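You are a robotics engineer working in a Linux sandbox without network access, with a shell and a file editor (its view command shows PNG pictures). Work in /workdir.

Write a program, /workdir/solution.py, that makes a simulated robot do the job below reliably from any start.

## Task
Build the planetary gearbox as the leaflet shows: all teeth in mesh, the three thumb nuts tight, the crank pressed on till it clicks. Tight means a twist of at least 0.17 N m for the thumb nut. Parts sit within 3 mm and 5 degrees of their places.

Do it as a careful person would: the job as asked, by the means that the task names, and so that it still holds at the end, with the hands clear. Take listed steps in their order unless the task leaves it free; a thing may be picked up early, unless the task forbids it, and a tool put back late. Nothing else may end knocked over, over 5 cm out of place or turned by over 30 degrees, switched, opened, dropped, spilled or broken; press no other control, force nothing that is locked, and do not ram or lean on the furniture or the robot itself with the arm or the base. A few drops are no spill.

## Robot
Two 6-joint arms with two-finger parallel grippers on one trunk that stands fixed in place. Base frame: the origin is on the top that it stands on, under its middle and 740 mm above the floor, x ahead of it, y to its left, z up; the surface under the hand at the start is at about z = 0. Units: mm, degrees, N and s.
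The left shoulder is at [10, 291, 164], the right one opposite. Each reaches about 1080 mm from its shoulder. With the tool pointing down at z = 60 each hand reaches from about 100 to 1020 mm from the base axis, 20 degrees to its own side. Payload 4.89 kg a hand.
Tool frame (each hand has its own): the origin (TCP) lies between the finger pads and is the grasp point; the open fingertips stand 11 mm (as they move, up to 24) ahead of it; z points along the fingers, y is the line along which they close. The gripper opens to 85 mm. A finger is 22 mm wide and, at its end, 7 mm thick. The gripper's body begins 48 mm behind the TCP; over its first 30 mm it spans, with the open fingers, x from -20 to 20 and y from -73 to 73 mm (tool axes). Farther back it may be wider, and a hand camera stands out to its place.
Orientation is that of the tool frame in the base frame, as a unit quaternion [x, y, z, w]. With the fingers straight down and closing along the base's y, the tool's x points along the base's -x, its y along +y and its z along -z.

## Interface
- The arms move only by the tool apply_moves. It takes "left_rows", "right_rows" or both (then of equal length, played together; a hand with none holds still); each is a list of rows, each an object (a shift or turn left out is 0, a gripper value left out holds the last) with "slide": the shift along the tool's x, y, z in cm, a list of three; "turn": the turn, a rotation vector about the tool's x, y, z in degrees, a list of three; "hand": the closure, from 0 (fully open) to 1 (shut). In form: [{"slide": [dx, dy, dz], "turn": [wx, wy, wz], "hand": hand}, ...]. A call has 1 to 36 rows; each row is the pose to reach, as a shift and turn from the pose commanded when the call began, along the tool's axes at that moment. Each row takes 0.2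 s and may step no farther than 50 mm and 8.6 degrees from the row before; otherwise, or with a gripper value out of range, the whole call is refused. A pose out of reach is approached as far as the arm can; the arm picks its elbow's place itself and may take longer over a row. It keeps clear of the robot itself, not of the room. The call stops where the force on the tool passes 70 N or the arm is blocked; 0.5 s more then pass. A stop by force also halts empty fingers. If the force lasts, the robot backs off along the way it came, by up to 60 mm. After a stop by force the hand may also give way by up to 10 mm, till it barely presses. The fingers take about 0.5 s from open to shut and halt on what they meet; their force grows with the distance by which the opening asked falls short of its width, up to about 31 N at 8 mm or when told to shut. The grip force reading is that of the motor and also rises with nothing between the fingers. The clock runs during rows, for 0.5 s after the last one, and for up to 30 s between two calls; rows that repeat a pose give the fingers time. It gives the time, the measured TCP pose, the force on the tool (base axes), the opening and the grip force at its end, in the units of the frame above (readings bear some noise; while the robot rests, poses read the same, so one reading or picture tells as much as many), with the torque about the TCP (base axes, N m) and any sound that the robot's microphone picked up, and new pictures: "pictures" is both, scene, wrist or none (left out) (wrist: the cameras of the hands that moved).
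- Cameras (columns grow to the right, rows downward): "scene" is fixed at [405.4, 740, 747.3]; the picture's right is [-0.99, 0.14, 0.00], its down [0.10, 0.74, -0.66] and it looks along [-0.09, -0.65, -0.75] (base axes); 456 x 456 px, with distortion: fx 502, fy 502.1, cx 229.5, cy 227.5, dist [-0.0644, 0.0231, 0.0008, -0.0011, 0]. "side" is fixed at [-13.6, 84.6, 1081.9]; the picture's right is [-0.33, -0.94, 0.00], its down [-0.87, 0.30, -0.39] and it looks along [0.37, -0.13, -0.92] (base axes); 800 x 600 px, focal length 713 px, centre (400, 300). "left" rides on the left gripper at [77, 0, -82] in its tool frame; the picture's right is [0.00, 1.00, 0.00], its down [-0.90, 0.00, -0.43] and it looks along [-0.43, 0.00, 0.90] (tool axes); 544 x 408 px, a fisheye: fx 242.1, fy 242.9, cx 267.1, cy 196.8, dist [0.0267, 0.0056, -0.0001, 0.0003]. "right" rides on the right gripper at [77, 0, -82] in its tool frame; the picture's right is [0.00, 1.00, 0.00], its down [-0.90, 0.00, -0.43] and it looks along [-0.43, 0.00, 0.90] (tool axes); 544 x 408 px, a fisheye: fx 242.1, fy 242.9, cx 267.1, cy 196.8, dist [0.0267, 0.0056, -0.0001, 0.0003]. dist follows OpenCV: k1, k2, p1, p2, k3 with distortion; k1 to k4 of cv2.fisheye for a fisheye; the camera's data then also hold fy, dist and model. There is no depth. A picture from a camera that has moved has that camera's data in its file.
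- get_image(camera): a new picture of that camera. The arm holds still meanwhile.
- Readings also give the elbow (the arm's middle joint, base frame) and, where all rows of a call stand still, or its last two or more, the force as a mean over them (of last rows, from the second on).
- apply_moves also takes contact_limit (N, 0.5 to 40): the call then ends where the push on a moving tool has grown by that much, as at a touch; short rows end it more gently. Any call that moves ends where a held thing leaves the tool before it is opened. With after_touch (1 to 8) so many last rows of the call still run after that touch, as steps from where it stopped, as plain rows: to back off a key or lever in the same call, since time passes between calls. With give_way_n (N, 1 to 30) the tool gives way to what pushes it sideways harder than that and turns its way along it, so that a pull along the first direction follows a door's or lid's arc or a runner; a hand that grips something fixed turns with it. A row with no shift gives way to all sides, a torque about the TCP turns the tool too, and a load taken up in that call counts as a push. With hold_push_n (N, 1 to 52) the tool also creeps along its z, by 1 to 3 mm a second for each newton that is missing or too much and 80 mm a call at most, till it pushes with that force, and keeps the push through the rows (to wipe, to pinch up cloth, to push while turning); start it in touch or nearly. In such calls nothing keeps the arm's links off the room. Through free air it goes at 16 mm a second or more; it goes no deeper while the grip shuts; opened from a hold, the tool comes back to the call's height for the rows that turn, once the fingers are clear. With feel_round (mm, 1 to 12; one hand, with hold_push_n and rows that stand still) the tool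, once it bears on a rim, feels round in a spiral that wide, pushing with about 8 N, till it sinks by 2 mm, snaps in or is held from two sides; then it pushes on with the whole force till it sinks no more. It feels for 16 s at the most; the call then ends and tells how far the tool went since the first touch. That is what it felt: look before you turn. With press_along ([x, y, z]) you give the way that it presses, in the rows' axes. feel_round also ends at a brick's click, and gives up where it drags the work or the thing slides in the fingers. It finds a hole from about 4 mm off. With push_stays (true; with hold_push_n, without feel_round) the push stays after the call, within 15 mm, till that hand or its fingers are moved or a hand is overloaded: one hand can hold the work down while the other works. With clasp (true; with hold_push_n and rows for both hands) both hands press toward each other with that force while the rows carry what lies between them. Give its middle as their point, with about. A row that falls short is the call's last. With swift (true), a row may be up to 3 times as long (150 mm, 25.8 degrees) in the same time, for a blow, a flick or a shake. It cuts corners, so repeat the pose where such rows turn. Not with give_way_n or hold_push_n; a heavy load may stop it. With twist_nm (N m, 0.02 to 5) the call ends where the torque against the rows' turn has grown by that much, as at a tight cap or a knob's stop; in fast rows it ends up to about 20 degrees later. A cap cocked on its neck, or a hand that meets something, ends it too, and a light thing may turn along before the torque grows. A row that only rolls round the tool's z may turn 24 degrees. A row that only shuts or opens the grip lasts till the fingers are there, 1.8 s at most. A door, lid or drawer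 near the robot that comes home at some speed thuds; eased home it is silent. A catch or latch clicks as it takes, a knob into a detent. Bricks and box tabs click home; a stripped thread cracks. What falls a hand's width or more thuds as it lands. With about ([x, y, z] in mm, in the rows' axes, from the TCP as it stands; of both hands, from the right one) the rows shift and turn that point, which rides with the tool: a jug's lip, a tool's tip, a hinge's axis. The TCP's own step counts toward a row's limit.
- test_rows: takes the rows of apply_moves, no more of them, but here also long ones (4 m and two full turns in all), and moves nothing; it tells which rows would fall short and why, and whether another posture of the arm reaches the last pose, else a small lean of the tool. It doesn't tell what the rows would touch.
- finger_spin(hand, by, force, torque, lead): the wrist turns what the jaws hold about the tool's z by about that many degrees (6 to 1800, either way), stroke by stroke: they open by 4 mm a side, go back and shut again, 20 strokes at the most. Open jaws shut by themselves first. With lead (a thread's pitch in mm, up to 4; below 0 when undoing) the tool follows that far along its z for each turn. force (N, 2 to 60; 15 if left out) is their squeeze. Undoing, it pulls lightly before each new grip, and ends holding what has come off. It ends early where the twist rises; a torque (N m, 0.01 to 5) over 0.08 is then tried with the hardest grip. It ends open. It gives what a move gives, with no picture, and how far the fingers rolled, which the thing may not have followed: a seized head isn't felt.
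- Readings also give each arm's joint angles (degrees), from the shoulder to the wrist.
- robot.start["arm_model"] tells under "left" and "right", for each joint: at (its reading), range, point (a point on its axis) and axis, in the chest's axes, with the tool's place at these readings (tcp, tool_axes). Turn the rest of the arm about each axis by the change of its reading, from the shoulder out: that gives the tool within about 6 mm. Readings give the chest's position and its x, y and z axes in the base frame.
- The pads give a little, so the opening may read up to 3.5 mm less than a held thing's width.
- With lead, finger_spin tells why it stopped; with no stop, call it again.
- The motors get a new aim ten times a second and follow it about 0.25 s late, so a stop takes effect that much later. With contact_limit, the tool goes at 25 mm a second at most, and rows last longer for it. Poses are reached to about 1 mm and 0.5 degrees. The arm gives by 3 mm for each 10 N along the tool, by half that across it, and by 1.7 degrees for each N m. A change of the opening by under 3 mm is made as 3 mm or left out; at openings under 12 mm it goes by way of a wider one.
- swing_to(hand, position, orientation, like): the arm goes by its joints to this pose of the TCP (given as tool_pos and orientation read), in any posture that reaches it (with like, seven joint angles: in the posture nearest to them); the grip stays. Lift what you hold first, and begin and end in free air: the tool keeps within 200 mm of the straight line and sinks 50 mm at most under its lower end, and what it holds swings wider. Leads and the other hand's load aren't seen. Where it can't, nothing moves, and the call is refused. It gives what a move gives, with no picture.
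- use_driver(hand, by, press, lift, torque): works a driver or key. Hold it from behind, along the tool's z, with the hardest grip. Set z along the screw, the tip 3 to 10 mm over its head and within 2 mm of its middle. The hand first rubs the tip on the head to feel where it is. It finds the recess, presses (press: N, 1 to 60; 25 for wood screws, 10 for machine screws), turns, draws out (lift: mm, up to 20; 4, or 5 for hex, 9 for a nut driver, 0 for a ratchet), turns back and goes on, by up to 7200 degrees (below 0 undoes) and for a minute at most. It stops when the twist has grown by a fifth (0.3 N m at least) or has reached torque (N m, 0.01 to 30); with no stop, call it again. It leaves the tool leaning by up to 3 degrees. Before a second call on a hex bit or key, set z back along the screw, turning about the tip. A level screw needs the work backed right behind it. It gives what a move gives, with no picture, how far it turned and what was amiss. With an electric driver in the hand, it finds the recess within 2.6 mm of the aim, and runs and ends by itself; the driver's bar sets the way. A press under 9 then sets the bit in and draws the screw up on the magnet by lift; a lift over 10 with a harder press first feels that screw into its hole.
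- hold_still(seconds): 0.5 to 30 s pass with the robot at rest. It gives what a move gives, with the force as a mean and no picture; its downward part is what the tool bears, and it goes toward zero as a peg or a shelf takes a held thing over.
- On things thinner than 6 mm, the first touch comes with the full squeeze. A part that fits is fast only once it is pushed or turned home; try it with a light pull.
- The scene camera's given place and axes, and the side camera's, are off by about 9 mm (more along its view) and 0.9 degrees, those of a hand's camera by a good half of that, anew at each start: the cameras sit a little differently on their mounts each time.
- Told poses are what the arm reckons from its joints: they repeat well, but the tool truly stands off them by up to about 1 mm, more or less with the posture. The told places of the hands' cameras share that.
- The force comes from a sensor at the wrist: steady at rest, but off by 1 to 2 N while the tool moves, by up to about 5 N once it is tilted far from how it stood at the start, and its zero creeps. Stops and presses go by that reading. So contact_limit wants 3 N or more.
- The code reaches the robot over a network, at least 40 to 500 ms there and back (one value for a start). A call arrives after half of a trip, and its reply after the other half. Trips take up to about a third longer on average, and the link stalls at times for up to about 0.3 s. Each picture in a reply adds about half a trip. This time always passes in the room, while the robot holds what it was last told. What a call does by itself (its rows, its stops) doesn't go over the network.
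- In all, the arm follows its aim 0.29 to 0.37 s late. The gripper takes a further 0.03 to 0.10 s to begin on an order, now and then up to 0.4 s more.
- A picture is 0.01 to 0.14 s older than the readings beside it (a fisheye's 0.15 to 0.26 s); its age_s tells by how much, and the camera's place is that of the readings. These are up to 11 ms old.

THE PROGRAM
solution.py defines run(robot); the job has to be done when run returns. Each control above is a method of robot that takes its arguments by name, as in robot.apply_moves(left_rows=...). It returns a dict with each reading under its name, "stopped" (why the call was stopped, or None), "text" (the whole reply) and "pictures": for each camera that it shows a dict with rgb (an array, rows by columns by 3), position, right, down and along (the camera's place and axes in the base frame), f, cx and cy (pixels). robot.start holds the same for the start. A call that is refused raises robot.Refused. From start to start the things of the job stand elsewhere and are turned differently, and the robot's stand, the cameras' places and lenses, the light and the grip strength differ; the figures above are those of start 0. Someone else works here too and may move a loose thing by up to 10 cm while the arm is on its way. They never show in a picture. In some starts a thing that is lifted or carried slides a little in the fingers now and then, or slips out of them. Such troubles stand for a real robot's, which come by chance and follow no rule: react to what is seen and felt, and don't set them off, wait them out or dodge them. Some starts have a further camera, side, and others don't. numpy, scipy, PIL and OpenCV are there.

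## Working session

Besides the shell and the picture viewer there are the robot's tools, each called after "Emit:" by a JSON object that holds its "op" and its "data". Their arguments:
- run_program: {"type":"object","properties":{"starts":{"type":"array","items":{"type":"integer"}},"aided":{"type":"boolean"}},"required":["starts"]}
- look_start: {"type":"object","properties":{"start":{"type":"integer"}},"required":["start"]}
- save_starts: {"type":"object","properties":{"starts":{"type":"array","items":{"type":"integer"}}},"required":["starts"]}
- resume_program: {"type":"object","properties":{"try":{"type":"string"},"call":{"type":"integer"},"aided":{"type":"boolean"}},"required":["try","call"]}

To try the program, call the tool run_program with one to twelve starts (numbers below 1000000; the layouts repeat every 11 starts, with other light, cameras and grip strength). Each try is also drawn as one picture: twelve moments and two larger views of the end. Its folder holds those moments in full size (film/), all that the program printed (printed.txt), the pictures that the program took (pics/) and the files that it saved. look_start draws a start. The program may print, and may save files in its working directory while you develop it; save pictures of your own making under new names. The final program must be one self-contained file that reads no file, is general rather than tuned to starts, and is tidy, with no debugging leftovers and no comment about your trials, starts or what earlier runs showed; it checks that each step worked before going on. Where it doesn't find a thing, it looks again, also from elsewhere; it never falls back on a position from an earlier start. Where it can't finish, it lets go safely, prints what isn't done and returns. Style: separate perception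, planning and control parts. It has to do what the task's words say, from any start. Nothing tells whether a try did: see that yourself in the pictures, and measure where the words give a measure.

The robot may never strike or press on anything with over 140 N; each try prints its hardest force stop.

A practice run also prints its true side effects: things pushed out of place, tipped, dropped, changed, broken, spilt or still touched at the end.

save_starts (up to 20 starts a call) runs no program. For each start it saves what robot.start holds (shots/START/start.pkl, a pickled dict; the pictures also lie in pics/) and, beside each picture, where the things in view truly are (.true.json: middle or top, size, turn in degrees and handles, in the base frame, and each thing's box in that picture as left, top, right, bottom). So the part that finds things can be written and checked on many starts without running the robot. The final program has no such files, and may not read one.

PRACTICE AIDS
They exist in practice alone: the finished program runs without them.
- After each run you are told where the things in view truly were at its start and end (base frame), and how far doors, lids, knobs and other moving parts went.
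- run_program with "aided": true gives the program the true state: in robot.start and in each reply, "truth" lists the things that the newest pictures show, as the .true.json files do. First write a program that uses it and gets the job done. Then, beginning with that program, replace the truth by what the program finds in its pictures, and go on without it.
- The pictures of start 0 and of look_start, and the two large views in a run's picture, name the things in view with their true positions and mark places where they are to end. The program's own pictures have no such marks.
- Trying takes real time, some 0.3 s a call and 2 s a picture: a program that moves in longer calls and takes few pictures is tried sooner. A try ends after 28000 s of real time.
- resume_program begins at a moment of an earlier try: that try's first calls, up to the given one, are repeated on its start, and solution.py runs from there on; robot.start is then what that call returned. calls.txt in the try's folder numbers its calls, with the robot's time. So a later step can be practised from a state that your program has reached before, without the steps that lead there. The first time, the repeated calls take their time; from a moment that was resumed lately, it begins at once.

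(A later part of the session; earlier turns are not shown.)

```bash
cd /workdir && sed -n 1,400p dev/src/c_perception.py
```

```text
# ======================================================================================================
# Perception
# ======================================================================================================

@dataclass
class Mount:
    """How a hand camera sits on its tool."""
    told: np.ndarray                                                    # in the tool's frame, as the robot tells it
    offset: np.ndarray = field(default_factory=lambda: np.zeros(3))     # of told camera places from told tool places
    correction: np.ndarray = field(default_factory=lambda: np.eye(4))   # from the told camera to the true one


def camera_pose(picture):
    result = pose(picture['position'])
    axes = np.stack([picture['right'], picture['down'], picture['along']], 1)
    result[:3, :3] = Rotation.from_matrix(axes).as_matrix()
    return result


def pixel_grid(low, high, step=1):
    return np.stack(np.meshgrid(np.arange(low[0], high[0], step), np.arange(low[1], high[1], step)), -1)


def sample(image, pixels):
    """Interpolated values of an image at pixels of any shape (..., 2)."""
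    flat = np.asarray(pixels, np.float32).reshape(-1, 2)
    padded = np.resize(flat, (len(flat) // 256 + 1, 256, 2))
    values = cv2.remap(image, padded, None, cv2.INTER_LINEAR, borderMode=cv2.BORDER_CONSTANT)
    return values.reshape(-1, *image.shape[2:])[:len(flat)].reshape(*pixels.shape[:-1], *image.shape[2:])


class View:
    """One picture of a hand's fisheye camera, scaled so that the bare table is white with a brightness of 1."""

    def __init__(self, picture, mount, reading, opening, screens):
        self.mount, self.opening = mount, opening
        self.reading = reading      # the tool pose last read
        self.screens = screens      # balls that stand for the robot's links
        self.stated = camera_pose(picture)
        self.focal = np.array([picture['f'], picture.get('fy', picture['f'])])
        self.middle = np.array([picture['cx'], picture['cy']])
        self.distortion = np.array(picture['dist'], float)[:4]
        rgb = np.asarray(picture['rgb'], np.float32)
        self.free = self._free_pixels(rgb)
        self.image = rgb / self._table_colour(rgb[self.free > 0][::7])
        self.hue, self.saturation, self.value = cv2.split(
            cv2.cvtColor(cv2.GaussianBlur(self.image, (0, 0), 0.7), cv2.COLOR_RGB2HSV))
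        self.depth = np.full_like(self.free, np.inf)        # distance to the known things that the picture shows
        self.explained = np.zeros_like(self.free)           # how much each pixel looks like such a thing
        self._likeness, self._evidence = {}, {}

    @property
    def told(self):
        return shifted(self.stated, -self.mount.offset)

    @property
    def tool(self):
        return self.told @ inverse(self.mount.told)

    @property
    def camera(self):
        return self.told @ self.mount.correction

    @property
    def eye(self):
        return self.camera[:3, 3]

    def from_tool(self):
        """The same picture with the tool's frame in place of the base frame."""
        view = copy.copy(self)
        view.stated = shifted(self.mount.told, self.mount.offset)
        return view

    def knowing(self, things, balls):
        """The same picture, told which things are in it and which balls are in the way."""
        view = copy.copy(self)
        view.free, view._evidence = self.free.copy(), {}
        layers = [self.rendered(thing) for thing in things]
        view.depth = np.min(layers, 0)
        for thing, layer in zip(things, layers):
            shown = cv2.dilate((np.isfinite(layer) & (layer == view.depth)).astype(np.float32), np.ones((5, 5)))
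            view.explained = np.maximum(view.explained, shown * self.likeness(thing.kind.colour))
        for ball in np.vstack([balls, self.screens]):
            centre = np.round(self.project(ball[:3])).astype(int).tolist()
            cv2.circle(view.free, centre, int(ball[3] * self.pixels_per_mm(ball[:3])), 0.0, -1)
        return view

    def rendered(self, thing):
        """Map of the distance to the thing, infinite beside it."""
        result = np.full_like(self.free, np.inf)
        outline = self.project(thing.points)
        low, high = (np.clip(corner, 0, result.shape[::-1]).astype(int) for corner in (outline.min(0) - 5, outline.max(0) + 6))
        pixels = pixel_grid(low, high).reshape(-1, 2)
        result[pixels[:, 1], pixels[:, 0]] = depths(thing, self, pixels)
        return result

    def _free_pixels(self, rgb):
        """Mask of the pixels that lie inside the lens's circle and do not show the gripper."""
        height, width = rgb.shape[:2]
        pixels = pixel_grid((0, 0), (width, height), 2) + 0.5
        to_tool = inverse(self.tool)
        rays = (self.rays(pixels) @ to_tool[:3, :3].T).reshape(-1, 3).astype(np.float32)
        free = np.linalg.norm((pixels - self.middle) / self.focal, axis=-1).ravel() < 1.1
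        for low, high in gripper_boxes(self.opening):
            near, far = box_crossing(transform(to_tool, self.eye).astype(np.float32), rays, low - 0.7, high + 0.7)
            free &= near >= far
        mask = cv2.resize(free.reshape(pixels.shape[:2]).astype(np.float32), (width, height),
                          interpolation=cv2.INTER_NEAREST)
        return cv2.erode(mask, np.ones((3, 3)), borderValue=0)

    @staticmethod
    def _table_colour(colours):
        value = colours.max(1)
        grey = (value - colours.min(1) < 0.27 * value) & (value > 0.6 * np.percentile(value, 85))
        return np.median(colours[grey] if grey.sum() > 50 else colours, 0) + 1.0

    def _bend(self, angle):
        return 1.0 + np.polyval([*self.distortion[::-1], 0.0], angle * angle)

    def lens(self, points):
        """Pixels of points given in the camera's frame."""
        off_axis = np.hypot(points[..., 0], points[..., 1]) + 1e-9
        angle = np.arctan2(off_axis, points[..., 2])
        return self.middle + self.focal * points[..., :2] * (angle * self._bend(angle) / off_axis)[..., None]

    def project(self, points):
        return self.lens(transform(inverse(self.camera), points))

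    def rays(self, pixels):
        bent = (pixels - self.middle) / self.focal
        size = np.linalg.norm(bent, axis=-1) + 1e-9
        angle = size
        for _ in range(4):
            angle = size / self._bend(angle)
        local = np.concatenate([bent * (np.sin(angle) / size)[..., None], np.cos(angle)[..., None]], -1)
        return local @ self.camera[:3, :3].T

    def on_level(self, pixels, z):
        """Where the rays through these pixels meet a level plane."""
        rays = self.rays(np.asarray(pixels, float))
        return self.eye + rays * ((z - self.eye[2]) / np.minimum(rays[..., 2], -1e-3))[..., None]

    def sees(self, points):
        return sample(self.free, self.project(points)) > 0.99

    def pixels_per_mm(self, point):
        return self.focal[0] / np.linalg.norm(point - self.eye)

    def likeness(self, colour):
        """Map of how much each pixel looks like a part of this colour, from 0 to 1."""
        if colour not in self._likeness:
            self._likeness[colour] = self._compute_likeness(colour).astype(np.float32)
        return self._likeness[colour]

    def evidence(self, colour):
        """Map of how much each pixel speaks for (up to 1) or against (down to -1) an unknown part of this colour."""
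        if colour not in self._evidence:
            likeness, other = self.likeness(colour), np.maximum(self.likeness('table'), self.explained)
            self._evidence[colour] = (likeness * (1.0 - self.explained) - (1.0 - likeness) * np.maximum(other, 0.3)) * self.free
        return self._evidence[colour]

    def _compute_likeness(self, colour):
        vivid = ramp(self.saturation, 0.2, 0.42) * ramp(self.saturation * self.value, 0.04, 0.1)
        if colour == 'table':
            return ramp(self.saturation, 0.3, 0.2) * ramp(self.value, 0.4, 0.55)
        if colour == 'paper':
            return ramp(self.saturation, 0.3, 0.2) * ramp(self.value, 0.9, 1.4)
        if colour == 'dark':
            return ramp(self.value, 0.62, 0.4) * (1 - ramp(self.saturation * self.value, 0.14, 0.24))
        if colour == 'black':
            return ramp(self.value / self._background(), 0.75, 0.5) * (1 - ramp(self.saturation * self.value, 0.1, 0.18))
        if colour == 'white':
            return ramp(self.value / self._background(), 1.06, 1.18) * (1 - vivid)
        if colour == 'steel':
            smooth = cv2.medianBlur(np.clip(self.image * 140, 0, 255).astype(np.uint8), 35) / 140.0
            return ramp(np.linalg.norm(self.image - smooth, axis=2), 0.05, 0.25)
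        return vivid * ramp(np.abs(wrap(self.hue - colour)), 17.0, 9.0)

    def _background(self):
        """Brightness of the table round each pixel."""
        table_like = (self.free > 0) & (self.saturation < 0.2) & (self.value > 0.5)
        small = (np.where(table_like, np.minimum(self.value, 1.8), 1.0)[::4, ::4] * 140).astype(np.uint8)
        return cv2.resize(cv2.medianBlur(small, 27), self.value.shape[::-1]).astype(np.float32) / 140.0

    def edge_feature(self, colour, crease):
        """Map that is higher on the inner side of a part's edge than on the outer side."""
        if colour in ('dark', 'black'):
            return 1.0 / (self.value + 0.1)
        if colour == 'white':
            return (self.value * (1.0 - self.saturation) + 0.05) ** 2
        return (self.likeness(colour) * self.value if crease else self.likeness(colour)) + 0.2


# ---- Fitting a model's edges to pictures -------------------------------------------------------------

@dataclass
class Edges:
    """Points on a model (in its frame) with the pixels where the picture shows them."""
    view: View
    points: np.ndarray
    pixels: np.ndarray
    normals: np.ndarray
    sought: int

    def misfit(self, model_to_camera):
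        return ((self.view.lens(transform(model_to_camera, self.points)) - self.pixels) * self.normals).sum(1)


@dataclass
class Fit:
    pose: np.ndarray
    support: float      # share of the model's visible edge points that lie on an edge of the picture
    count: int          # number of those points


def depths(thing, view, pixels):
    to_thing = inverse(thing.pose)
    return thing.kind.solid.hit(transform(to_thing, view.eye), view.rays(pixels) @ to_thing[:3, :3].T)


def visible_edges(thing, view, others, with_creases):
    """The model's edge points that the view should show: points, pixels, outward normals, crease or outline."""
    solid = thing.kind.solid
    eye = transform(inverse(thing.pose), view.eye)
    to_eye, sides = eye[:2] - solid.points[:, :2], solid.corners
    facing = [sides[:, k] * to_eye[:, 1] - sides[:, k + 1] * to_eye[:, 0] for k in (0, 2)]
    index = np.flatnonzero(facing[0] * facing[1] <= 0)
    pixels = view.project(transform(thing.pose, solid.points[index]))
    tangents = view.project(transform(thing.pose, solid.points[index] + 0.2 * solid.along[index])) - pixels
    distance = np.linalg.norm(solid.points[index] - eye, axis=1)
    normals = unit(tangents)[:, ::-1] * (1, -1)
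    keep = np.linalg.norm(tangents, axis=1) > 0.06 * view.focal[0] / distance
    keep &= np.minimum(sample(view.free, pixels + 2 * normals), sample(view.free, pixels - 2 * normals)) > 0.99
    index, pixels, normals, distance = index[keep], pixels[keep], normals[keep], distance[keep]

    ahead, behind = (depths(thing, view, pixels + side * normals) for side in (0.7, -0.7))
    outline = np.isfinite(ahead) != np.isfinite(behind)
    outward = np.where(np.isfinite(ahead), -1.0, 1.0)
    crease = np.zeros(len(index), bool)
    if with_creases:
        to_local = thing.pose[:3, :3]
        sunk = [solid.points[index, 2] - eye[2] - np.minimum(depths(thing, view, pixels + side * normals), 1e4)
                * (view.rays(pixels + side * normals) @ to_local)[:, 2] for side in (2.0, -2.0)]
        level = [np.abs(drop) < 0.55 for drop in sunk]
        crease = solid.on_top[index] & ~outline & ((level[0] & (sunk[1] > 0.7)) | (level[1] & (sunk[0] > 0.7)))
        outward = np.where(crease, np.where(level[0], -1.0, 1.0), outward)
    keep = outline | crease
    index, pixels, distance, crease = index[keep], pixels[keep], distance[keep], crease[keep]
    normals = (normals * outward[:, None])[keep]

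    keep = np.isfinite(depths(thing, view, pixels - 2.5 * normals))
    keep &= crease | np.isinf(depths(thing, view, pixels + 3.0 * normals))
    for other in others:
        for side in (-2.5, 2.5):
            depth = depths(other, view, pixels + side * normals)
            keep &= np.isinf(depth) if other.kind.colour == thing.kind.colour else depth > distance - 1.0
    return solid.points[index[keep]], pixels[keep], normals[keep], crease[keep]


def find_edges(thing, view, reach, others=()):
    """Searches across each of the model's edges, `reach` pixels either way, for that edge in the picture."""
    points, pixels, normals, crease = visible_edges(thing, view, others, thing.kind.creases and reach <= 4)
    if not len(points):
        return Edges(view, points, pixels, normals, 0)
    offsets = np.arange(-reach - 2.5, reach + 2.51, 0.5)
    lines = pixels[:, None] + offsets[None, :, None] * normals[:, None]
    colours = sample(view.image, lines)
    slope = ndimage.gaussian_filter1d(np.linalg.norm(colours[:, 2:] - colours[:, :-2], axis=2), 1.0, axis=1)[:, 3:-3]
    feature = sample(view.edge_feature(thing.kind.colour, False), lines)
    if crease.any():
        feature[crease] = sample(view.edge_feature(thing.kind.colour, True), lines[crease])
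    drop = (1.0 - feature[:, 8:] / np.maximum(feature[:, :-8], 1e-3))[:, 1:-1]
    free = sample(view.free, lines)
    offsets = offsets[5:-5]
    before, here, after = slope[:, :-2], slope[:, 1:-1], slope[:, 2:]
    usable = (here >= before) & (here > after) & (drop > 0.15) & (np.minimum(free[:, 9:-1], free[:, 1:-9]) > 0.5)
    score = usable * drop * np.sqrt(here) * (1.0 - 0.3 * (offsets / reach) ** 2)
    best = np.arange(len(points)), score.argmax(1)
    peak = offsets[best[1]] + 0.25 * (before - after)[best] / np.minimum((before - 2 * here + after)[best], -1e-6)
    found = score[best] > 0
    return Edges(view, points[found], (pixels + peak[:, None] * normals)[found], normals[found], len(points))


def nudged(frame, change, pivot):
    """The pose shifted by change[:3] and turned by change[3:6] about the point `pivot` of its own frame."""
    return shifted(turned_about(frame, transform(frame, pivot), change[3:6]), change[:3])


def refine(kinds, start, views, spread, others=(), reaches=(6, 3, 2, 2), expected=None):
    """Fits the pose shared by rigidly joined models. `spread` tells how far the three shifts and three turns may
    plausibly lie from the expected pose."""
    expected = start if expected is None else expected
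    pivot = kinds[0].solid.middle * UP
    change = np.zeros(7)
    change[:3] = transform(start, pivot) - transform(expected, pivot)
    change[3:6] = turn_of(start @ inverse(expected))
    spread = np.array([*spread, 0.3])       # the last unknown is how far blur moves all edges outward
    found = []

    def misfits(values):
        placed = nudged(expected, values, pivot)
        return [edges.misfit(to_camera @ placed) + values[6] for edges, to_camera in found]

    def residuals(values, softness):
        weighted = [np.sign(misfit) * np.sqrt(np.log1p((misfit / softness) ** 2)) * softness
                    / (0.8 * np.sqrt(max(len(misfit), 150) / 150)) for misfit in misfits(values)]
        return np.concatenate(weighted + [values / spread])

    for reach in reaches:
        placed = nudged(expected, change, pivot)
        found = [(find_edges(Thing(kind, placed), view, reach, others), inverse(view.camera))
                 for view in views for kind in kinds]
        change = change + least_squares(lambda step: residuals(change + step, 0.3 * reach), np.zeros(7),
                                        x_scale=np.minimum(spread, 1), max_nfev=10).x
    count = sum(int((np.abs(misfit) < 1.0).sum()) for misfit in misfits(change))
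    return Fit(nudged(expected, change, pivot), count / max(1, sum(edges.sought for edges, _ in found)), count)


def align(mount, views):
    """Splits the step from the tool's told place to the camera's into a part that turns with the tool and one that
    does not; the views have to be turned in different ways."""
    turns = np.vstack([np.c_[view.reading[:3, :3], np.eye(3)] for view in views] + [0.2 * np.eye(6)[3:]])
    steps = np.concatenate([(view.stated - view.reading)[:3, 3] for view in views] + [np.zeros(3)])
    mount.told[:3, 3], mount.offset = np.linalg.lstsq(turns, steps, rcond=None)[0].reshape(2, 3)


def calibrate(mount, views, plate):
    """Finds the mount's correction from views of the base plate. Returns the plate's fit."""
    values = np.zeros(8)
    spread = np.array([8.0, 8.0, 15.0, 1.0, 1.0, 1.0, 50.0, 50.0])
    found = []

    def misfits(trial):
        correction, placed = pose(trial[:3], trial[3:6]), shifted(plate, (*trial[6:], 0))
        return np.concatenate([edges.misfit(inverse(edges.view.told @ correction) @ placed) for edges in found])

    for reach in (36, 18, 8, 4, 2, 2):
        found = [find_edges(Thing(BASE, shifted(plate, (*values[6:], 0))), view, reach) for view in views]
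        values = values + least_squares(lambda step: np.r_[misfits(values + step), (values + step) / spread],
                                        np.zeros(8), loss='soft_l1', f_scale=0.1 * reach, max_nfev=20).x
        mount.correction = pose(values[:3], values[3:6])
    count = int((np.abs(misfits(values)) < 1.0).sum())
    return Fit(shifted(plate, (*values[6:], 0)), count / max(1, sum(edges.sought for edges in found)), count)


# ---- Finding a part's pose without a close guess ----------------------------------------------------

def match_silhouette(kind, guess, view, radius):
    """Slides the model's silhouette up to `radius` mm over the part's colour. Returns the score and the pose."""
    points, centre = transform(guess, kind.solid.skin), Thing(kind, guess).centre
    scale = view.pixels_per_mm(centre)
    pixels = np.round(view.project(points)).astype(int)
    margin = int(radius * scale) + 2
    low, high = pixels.min(0) - 3, pixels.max(0) + 4
    if (high - low).max() > 900 or not view.sees(points[::20]).any():
        return 0.0, guess
    columns, rows = np.clip(pixels, 0, np.subtract(view.depth.shape[::-1], 1)).T
    pixels = pixels[np.linalg.norm(points - view.eye, axis=1) < view.depth[rows, columns] + 3.0] - low
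    shape = np.zeros((high - low)[::-1], np.float32)
    shape[pixels[:, 1], pixels[:, 0]] = 1.0
    shape = cv2.morphologyEx(shape, cv2.MORPH_CLOSE, np.ones((int(1.5 * scale) + 2,) * 2), borderValue=0)
    window = cv2.warpAffine(view.evidence(kind.colour), np.c_[np.eye(2), margin - low], (high - low + 2 * margin).tolist())
    _, score, _, corner = cv2.minMaxLoc(cv2.matchTemplate(window, shape, cv2.TM_CCORR))
    moved = view.on_level(view.project(centre) + np.array(corner) - margin, centre[2])
    return score / scale ** 2, shifted(guess, moved - centre)


def match_views(kind, guess, views, radius):
    """Matches the silhouette in each view. Returns the score and the pose where the lines of sight meet."""
    centre, total = Thing(kind, guess).centre, 0.0
    stiffness, pull = np.eye(3), np.zeros(3)
    for view in views:
        score, placed = match_silhouette(kind, guess, view, radius)
        shift = (placed - guess)[:3, 3]
        ray = unit(centre + shift - view.eye)
        across = max(score, 0.0) * (np.eye(3) - np.outer(ray, ray))
        stiffness, pull, total = stiffness + across, pull + across @ shift, total + score
    return total, shifted(guess, np.linalg.solve(stiffness, pull))


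def agreement(thing, views):
    """How much the pixels that would show the thing speak for it."""
    total = 0.0
    for view in views:
        depth = view.rendered(thing)
        rows, columns = np.nonzero(depth < view.depth + 3.0)
        hits = transform(inverse(thing.pose), view.eye + view.rays(np.c_[columns, rows]) * depth[rows, columns, None])
        weights = np.where(np.hypot(hits[:, 0], hits[:, 1]) < thing.kind.bore, -3.0, 1.0)
        total += weights @ view.evidence(thing.kind.colour)[rows, columns] / view.pixels_per_mm(thing.centre) ** 2
    return total


def fit_lying(kind, guess, views, shift, turn, others):
    """Fit of a part that keeps its height and tilt. The pictures may disagree a little about the height."""
    fit = refine([kind], guess, views, (shift, shift, 0.8, 0.01, 0.01, turn), others)
    doubt = 0.03 * max(0.0, (fit.pose[2, 3] - guess[2, 3]) ** 2 - 1.0)
    return Fit(at_height(fit.pose, guess[2, 3]), fit.support - doubt, fit.count)
```

```bash
cd /workdir && sed -n 400,770p dev/src/c_perception.py
```

```text
def lying_fits(kind, way, near, views, radius, others):
    """Fits of a part that lies in a given way within `radius` of a point; the first view is the best."""
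    period = kind.period if abs(way[2, 2]) > 0.99 else 360
    matches = []
    for yaw in np.arange(0, max(period, 1), 5.0 if period < 360 else 10.0):
        guess = upright(0, 0, 0, yaw) @ way
        guess = shifted(guess, (np.asarray(near) - Thing(kind, guess).centre) * (1, 1, 0))
        matches.append(match_silhouette(kind, guess, views[0], radius))
    matches.sort(key=lambda match: -match[0])
    return [Fit(matches[0][1], 0.0, 0)] + [
        fit_lying(kind, match_silhouette(kind, guess, views[0], 4.0)[1], views, 20.0, 20.0, others)
        for score, guess in matches[:3] if score > max(0.3 * kind.area[0], 0.8 * matches[0][0])]


def locate(kind, near, views, radius=25.0, others=()):
    """Best fit of a part that lies on the table as such parts are laid out: upright, or the crank on its side."""
    ways = [np.eye(4)] + (fallen_poses(kind)[:2] if kind is CRANK else [])
    return max((fit for way in ways for fit in lying_fits(kind, way, near, views, radius, others)),
               key=lambda fit: fit.support)


def locate_again(part, view, others):
    """Fit of a part that should lie about as its pose says."""
    fits = [] if part.standing else [fit_lying(part.kind, part.pose, [view], 3.0, 5.0, others)]
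    if part.standing or part.kind is CRANK:
        fits.append(locate(part.kind, part.centre, [view], 15.0, others))
    return max(fits, key=lambda fit: fit.support)


def orientations(kind):
    """Turns that lie about 20 degrees apart and cover all the ways in which the part may point."""
    for tip in np.arange(0.0, 101.0 if kind.reversible else 181.0, 20.0):
        for yaw in np.linspace(0.0, 360.0, int(17.5 * np.sin(np.radians(tip))) + 1, endpoint=False):
            for spin in np.arange(0.0, max(kind.period, 1), 20.0):
                yield upright(0, 0, 0, yaw) @ pose(turn=(tip, 0, 0)) @ upright(0, 0, 0, spin)


def leaning_fits(kind, near, views, others):
    """Fits of a part that may be turned in any way, as when it has fallen on other things."""
    guesses = [pose(near) @ turn @ pose(-kind.solid.middle) for turn in orientations(kind)]
    matches = sorted((match_views(kind, guess, views, 8.0 + kind.solid.radius / 4) for guess in guesses),
                     key=lambda match: -match[0])
    unlike = []
    for _, guess in matches:
        if len(unlike) < 7 and sum(guess[:3, 2] @ other[:3, 2] > 0.9 for other in unlike) < 2:
            unlike.append(guess)
    for guess in unlike:
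        for step in (8.0, 8.0, 4.0, 4.0, 2.0):
            turns = step * np.vstack([np.zeros(3), guess[:3, :3].T, -guess[:3, :3].T])
            guess = max((match_views(kind, turned_about(guess, Thing(kind, guess).centre, turn), views, 4.0) for turn in turns),
                        key=lambda match: match[0])[1]
        fit = refine([kind], guess, views, (4, 4, 4, 8, 8, 8), others, (4, 3, 2, 2))
        if kind.period == 0:
            fit.pose = fit.pose @ upright(0, 0, 0, bearing(fit.pose[2, :2]) - 90.0)
        yield fit


def locate_anywhere(kind, near, views, others):
    """Best fit of a part that may lie in any way, on the table or on the other things; the views know of those.
    None if no such part is there."""
    fits = [fit for way in [np.eye(4), *fallen_poses(kind)] for fit in lying_fits(kind, way, near, views, 25.0, others)]
    lying, surfaces = len(fits), KDTree(np.vstack([thing.points for thing in others]))
    if surfaces.query(near)[0] < kind.solid.radius + 10.0:
        for fit in leaning_fits(kind, near, views, others):
            points = Thing(kind, fit.pose).points
            if surfaces.query(points)[0].min() < 4.0 and points[:, 2].min() > -2.0:
                fits.append(fit)
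    scores = np.array([agreement(Thing(kind, fit.pose), views) for fit in fits])
    merits = scores / max(scores.max(), 1.0) + [0.5 * fit.support for fit in fits] + 0.06 * (np.arange(len(fits)) < lying)
    note('candidates', [(int(i < lying), Thing(kind, fits[i].pose).centre.round().tolist(), round(tilt_of(fits[i].pose)), round(scores[i]), round(fits[i].support, 2)) for i in np.argsort(-merits)[:4]])
    best = merits.argmax()
    return fits[best] if fits[best].support > 0.4 and scores[best] > 0.5 * kind.area[0] else None


def strange_spots(kind, views, points):
    """Those of the points at which most speaks for an unknown part of this kind, the likeliest first."""
    votes = []
    for view in views:
        blur = 0.5 * kind.solid.radius * view.focal[0] / view.eye[2]
        votes.append(sample(cv2.GaussianBlur(np.maximum(view.evidence(kind.colour), 0.0), (0, 0), blur), view.project(points)))
    votes = np.sqrt(np.sort(votes, 0)[-3:]).mean(0)
    for _ in range(3):
        best = votes.argmax()
        note('spot', points[best], round(votes[best], 2))
        if votes[best] > 0.2:
            yield points[best]
        votes[np.linalg.norm(points - points[best], axis=1) < 20.0 + kind.solid.radius] = 0.0


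def locate_in_hand(kind, start, view, others):
    """Fit, in the tool's frame, of a held part. It can slide along the pads and swing between them."""
    others = [Thing(other.kind, inverse(view.tool) @ other.pose) for other in others]
    return refine([kind], start, [view.from_tool()], (3, 0.7, 3, 0.7, 5, 1.5), others, (10, 5, 3, 2))


def seen_apart(kind, first, second, view):
    """How far apart two poses of a held part lie across the line of sight; along it, one picture tells little."""
    view, points = view.from_tool(), [Thing(kind, frame).points for frame in (first, second)]
    pixels = np.linalg.norm(view.project(points[0]) - view.project(points[1]), axis=1).mean()
    return pixels / view.pixels_per_mm(points[0].mean(0))


def best_turn(things, centre, views):
    """The turn about an upright axis, of a third of a circle at most, that best lays the things on their colours."""
    def overlap(turn):
        frame = turned_about(np.eye(4), centre, turn * UP)
        return sum(sample(view.likeness(thing.kind.colour) * view.free, view.project(transform(frame, thing.points))).sum()
                   for thing in things for view in views)

    return max(np.arange(-60.0, 60.0, 1.5), key=overlap)


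def locate_square(sun, views, others):
    """The sun's teeth look the same after a turn by one tooth; its square end tells which turn is the true one."""
    def count(turn):
        found = [find_edges(Thing(SUN, sun @ upright(0, 0, 0, turn)), view, 3, others) for view in views]
        return sum(((np.abs(edges.misfit(inverse(edges.view.camera) @ sun @ upright(0, 0, 0, turn))) < 1.3)
                    & (edges.points[:, 2] > SQUARE_FOOT)).sum() for edges in found)

    note('square', [count(turn) for turn in (0.0, 30.0, -30.0)])
    return sun @ upright(0, 0, 0, max((0.0, TOOTH_PITCH, -TOOTH_PITCH), key=count))


def locate_studs(plate, views, others=()):
    """The base's pose, given where its plate is: tries every turn and fits the best one."""
    turns = np.arange(-60.0, 60.0, 1.0)
    axis = (STUD_PLACES[:, None] + np.linspace(40.0, 56.0, 6)[:, None] * UP).reshape(-1, 3)
    points = np.array([transform(plate @ upright(0, 0, 0, turn), axis) for turn in turns])
    score = sum(sample(view.likeness('steel') * view.free, view.project(points)).sum(1) for view in views)
    best = turns[ndimage.gaussian_filter1d(score, 1.0, mode='wrap').argmax()]
    return refine([BASE, STUDS], plate @ upright(0, 0, 0, best), views, (5, 5, 0.8, 0.01, 0.01, 5), others, (4, 3, 2))


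# ---- Searching the table -----------------------------------------------------------------------------

@dataclass
class Sighting:
    place: np.ndarray
    weight: float
    view: View


def in_sight(eye, point, balls):
    """Whether the line from the eye to the point passes clear of all the balls."""
    ray = np.asarray(point) - eye
    share = np.clip((balls[:, :3] - eye) @ ray / (ray @ ray), 0.0, 1.0)
    return bool(np.all(np.linalg.norm(eye + share[:, None] * ray - balls[:, :3], axis=1) > balls[:, 3]))


def sightings(kind, view):
    """Patches of the part's colour and size that have bare table round them."""
    mask = ((view.likeness(kind.colour) > 0.5) & (view.free > 0)).astype(np.uint8)
    count, labels, stats, centres = cv2.connectedComponentsWithStats(cv2.morphologyEx(mask, cv2.MORPH_CLOSE, np.ones((3, 3))))
    for label in np.flatnonzero(stats[1:, cv2.CC_STAT_AREA] > 15) + 1:
        place = view.on_level(centres[label], kind.solid.middle[2])
        scale = view.pixels_per_mm(place)
        steepness = unit(view.eye - place)[2]
        area = stats[label, cv2.CC_STAT_AREA] / scale ** 2
        if steepness < 0.55 or not kind.area[0] * steepness < area < kind.area[1]:
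            continue
        distance = cv2.distanceTransform((labels != label).astype(np.uint8), cv2.DIST_L2, 3)
        margin = (distance > 2.5) & (distance < 4.5 + 5.0 * scale)
        bare = (view.likeness('table') * view.free)[margin].mean()
        darkness = np.median(view.value[labels == label]) / max(np.median(view.value[margin]), 0.1)
        if bare > 0.6 and (kind.colour != 'black' or darkness < 0.6) and in_sight(view.eye, place, view.screens):
            weight = view.likeness(kind.colour)[labels == label].mean() * bare ** 2 * scale * steepness
            yield Sighting(place, weight * min(1.0, area / (1.5 * kind.area[0])), view)


def grouped(found, radius=30.0):
    """Sightings of the same place, with the best sighting and the best group first."""
    groups = []
    for sighting in sorted(found, key=lambda sighting: -sighting.weight):
        group = next((group for group in groups if flat_distance(group[0].place, sighting.place) < radius), None)
        groups.append([sighting]) if group is None else group.append(sighting)
    return sorted(groups, key=lambda group: -sum(sighting.weight for sighting in group))


def leaflet_points(across, up):
    """Points on the leaflet's face in its own frame; `up` runs from 0 at its lower edge to 1 at its top."""
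    across, up = np.broadcast_arrays(across, up)
    return np.stack([up * LEAFLET_DEPTH, across, up * LEAFLET_HEIGHT], -1)


def locate_leaflet(views):
    """The pose at which the leaflet's lower and side edges best part paper from what is round it."""
    cell, ups = 4.0, np.array([0.0, 0.12, 0.24, 0.36, 0.48])
    xs, ys = np.arange(200.0, 1000.0, cell), np.arange(-700.0, 700.0, cell)
    maps = []
    for up in ups:
        points = np.stack(np.broadcast_arrays(xs[:, None], ys, up * LEAFLET_HEIGHT), -1)
        total, weight = 0.0, 0.05
        for view in views:
            pixels = view.project(points)
            trust = sample(view.free, pixels) * (300.0 / np.linalg.norm(points - view.eye, axis=-1)) ** 3
            total, weight = total + trust * sample(view.likeness('paper'), pixels), weight + trust
        maps.append(total / weight)
    half = LEAFLET_WIDTH / 2
    edge = [(0, (0, y), (1, 0)) for y in np.linspace(-half + 10, half - 10, 12)]
    edge += [(k, (ups[k] * LEAFLET_DEPTH + 8, side * half), (0, -side)) for k in range(len(ups)) for side in (-1, 1)]

    def contrast(turn):
        total = 0.0
        for level, point, inward in edge:
            inner, outer = (transform(upright(0, 0, 0, turn), (*np.add(point, depth * np.array(inward)), 0))[:2] / cell
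                            for depth in (5.0, -5.0))
            inside, outside = (np.roll(maps[level], -np.round(shift).astype(int), (0, 1)) for shift in (inner, outer))
            total = total + np.clip(inside - outside, -0.2, 0.3) + 0.1 * inside
        return total

    turns = np.arange(-25.0, 25.1, 1.0)
    scores = np.array([contrast(turn) for turn in turns])[:, :-40, 70:-70]
    turn, row, column = np.unravel_index(scores.argmax(), scores.shape)
    return Fit(upright(xs[row], ys[column + 70], 0, turns[turn]), float(scores.max()) / (0.4 * len(edge)), len(edge))


def leaflet_balls(leaflet):
    """The leaflet's face and the foot behind it."""
    across = np.linspace(-LEAFLET_WIDTH / 2, LEAFLET_WIDTH / 2, 30)[:, None]
    face = leaflet_points(across, np.linspace(0.0, 1.0, 22))
    foot = leaflet_points(across, np.linspace(0.0, LEAFLET_FOOT / LEAFLET_DEPTH, 12)) * (1, 1, 0)
    return balls_at(transform(leaflet, np.concatenate([face, foot], 1)), 11.0)


class Scene:
    """What is known of where the things are."""

    def __init__(self, leaflet):
        self.leaflet = leaflet_balls(leaflet)
        self.base = None
        self.parts = []

    def loose(self, kind):
        return [part for part in self.parts if part.kind is kind and not part.mounted]

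    def mounted(self, kind=None):
        return [part for part in self.parts if part.mounted and kind in (None, part.kind)]

    def gearbox(self):
        return [Thing(BASE, self.base), Thing(STUDS, self.base), *self.mounted()] if self.base is not None else []

    def things(self):
        return self.gearbox() + [part for part in self.parts if not part.mounted]

    def without(self, part):
        return [thing for thing in self.things() if thing is not part]

    def _move_gearbox(self, start, end):
        """Moves the base and all that is mounted in the way that takes one pose to another."""
        motion = end @ inverse(start)
        self.base = levelled(motion @ self.base, 0.0)
        for part in self.mounted():
            part.pose = levelled(motion @ part.pose, part.pose[2, 3])

    def _turn_carrier(self, carrier, end):
        """Gives the carrier a new pose; the planets go with it and roll in the ring."""
        turn = wrap(yaw_of(end) - yaw_of(carrier.pose))
        for planet in self.mounted(PLANET):
            planet.pose = upright(*(end @ inverse(carrier.pose) @ planet.pose)[:3, 3], yaw_of(planet.pose) - 2.0 * turn)
        carrier.pose = end

    def track(self, views, load=None):
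        """Follows the gearbox, which slides easily on the table, and the parts that can turn in it. Returns
        whether the views show them near where they were."""
        held = [Thing(load.kind, view.tool @ load.pose) for view in views if load]

        def fitted(kinds, start, shift, turn, reaches):
            others = [part for part in self.mounted() if part.kind not in kinds] + held
            fit = refine(kinds, start, views, (shift, shift, 0.5, 0.01, 0.01, turn), others, reaches)
            note('   ', kinds[0].name, show(fit.pose), round(fit.support, 2), fit.count, 'moved', (fit.pose - start)[:3, 3])
            return levelled(fit.pose, start[2, 3]) if fit.support > 0.5 and fit.count > 40 else None

        wide, narrow = (10, 5, 3, 2), (4, 3, 2)
        if not self.mounted():
            placed = fitted([BASE, STUDS], self.base, 10.0, 0.01, wide)
            if placed is None or flat_distance(placed[:3, 3], self.base[:3, 3]) > 3.0:
                return False
            self.base = placed
        for ring in self.mounted(RING):
            placed = fitted([RING], ring.pose, 10.0, 5.0, wide)
            if placed is None:
                return False
            self._move_gearbox(ring.pose, placed)
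            if not self.mounted(SPACER):        # the studs have a little play in the ring
                placed = fitted([BASE, STUDS], at_height(ring.pose, 0.0), 0.3, 0.1, narrow)
                self.base = at_height(ring.pose, 0.0) if placed is None else placed
        for carrier in self.mounted(CARRIER) if load and load.kind in (PLANET, SUN) else []:
            placed = fitted([CARRIER], carrier.pose, 1.0, 4.0, (6, 3, 2))
            if placed is None:
                return load.kind is SUN
            self._turn_carrier(carrier, placed)
        for sun in [] if self.mounted(BRIDGE) else self.mounted(SUN):
            placed = fitted([SUN], sun.pose, 1.0, 4.0, narrow)
            sun.pose = sun.pose if placed is None else placed
        return True

    def find_gearbox(self, view):
        """Looks for the gearbox in a wide circle round where it was, and for how it and its carrier are turned."""
        if not self.mounted():
            plate = locate(BASE, self.base[:3, 3], [view], 130.0)
            note('find base', show(plate.pose), plate.support)
            if plate.support > 0.4:
                self.base = upright(*plate.pose[:2, 3], 0.0, yaw_of(self.base))
            return
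        ring = self.mounted(RING)[0]
        found = match_silhouette(RING, ring.pose, view, 130.0)[1]
        for _ in range(2):
            self._move_gearbox(ring.pose, found)
            turn = best_turn(self.mounted(RING) + self.mounted(BRIDGE) + self.mounted(NUT), ring.pose[:3, 3], [view])
            self._move_gearbox(ring.pose, ring.pose @ upright(0, 0, 0, turn))
            found = match_silhouette(RING, ring.pose, view, 8.0)[1]
        for carrier in self.mounted(CARRIER):
            turn = best_turn([carrier, *self.mounted(PLANET)], ring.pose[:3, 3], [view])
            self._turn_carrier(carrier, carrier.pose @ upright(0, 0, 0, turn))
        note('find gearbox', show(ring.pose), [show(c.pose) for c in self.mounted(CARRIER)])

    def find(self, kind, views):
        """Groups of sightings of this kind of part on the open table, the surest first."""
        others = [thing for thing in self.things() if thing.kind is not kind or thing.mounted]
        taken = np.vstack([thing.points[:, :2] for thing in others] + [self.leaflet[:, :2]])
        found = [sighting for view in views for sighting in sightings(kind, view)
                 if in_sight(view.eye, sighting.place, self.leaflet)
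                 and np.linalg.norm(taken - sighting.place[:2], axis=1).min() > 11.0]
        return [group for group in grouped(found) if sum(sighting.weight for sighting in group) > 0.45]

    def missing(self, kind):
        return kind.count - len(self.mounted(kind)) - len(self.loose(kind))

    def known_to(self, views):
        """The views, told of all the things whose places are known."""
        return [view.knowing(self.things(), self.leaflet) for view in views]

    def hiding_places(self):
        """Points over the table and over the gearbox where a lost part's middle may be."""
        table = np.array(list(itertools.product(np.arange(0.0, 700.0, 5.0), np.arange(-650.0, 650.0, 5.0), [10.0])))
        near = table[np.linalg.norm(table[:, :2] - self.base[:2, 3], axis=1) < 110.0]
        return np.vstack([table] + [near + rise * UP for rise in np.arange(6.0, 75.0, 6.0)])

    def update(self, views, doubtful=True):
        """Notes the loose parts that the views show, and forgets those whose places they show to be bare."""
        for kind in LOOSE_KINDS:
            unseen = self.loose(kind)
            for group in self.find(kind, views)[:kind.count - len(self.mounted(kind))]:
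                part = min(unseen, key=lambda part: flat_distance(part.centre, group[0].place), default=None)
                if part is not None and flat_distance(part.centre, group[0].place) < 14.0:
                    unseen.remove(part)
                    continue
                fit = locate(kind, group[0].place, [group[0].view])
                note('new', kind.name, show(fit.pose), round(fit.support, 2), self.missing(kind))
                if self.missing(kind) > 0 or (fit.support > 0.6 and all(
                        flat_distance(part.centre, Thing(kind, fit.pose).centre) > 10.0 for part in self.loose(kind))):
                    self.parts.append(Thing(kind, fit.pose, doubtful=doubtful))
            for part in unseen:
                if any(self._bare(part, view) for view in views):
                    note('gone', kind.name, show(part.pose))
                    self.parts.remove(part)

    def _bare(self, part, view):
        """Whether the view shows the part's place from near by, with nothing of its colour there."""
        pixels = view.project(part.points)
        return bool(view.sees(part.points).all() and view.pixels_per_mm(part.centre) > 0.55
                    and in_sight(view.eye, part.centre, np.vstack([view.screens, self.leaflet]))
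                    and sample(view.likeness(part.kind.colour), pixels).mean() < 0.1
                    and sample(view.likeness('table'), pixels).mean() > 0.8)
```

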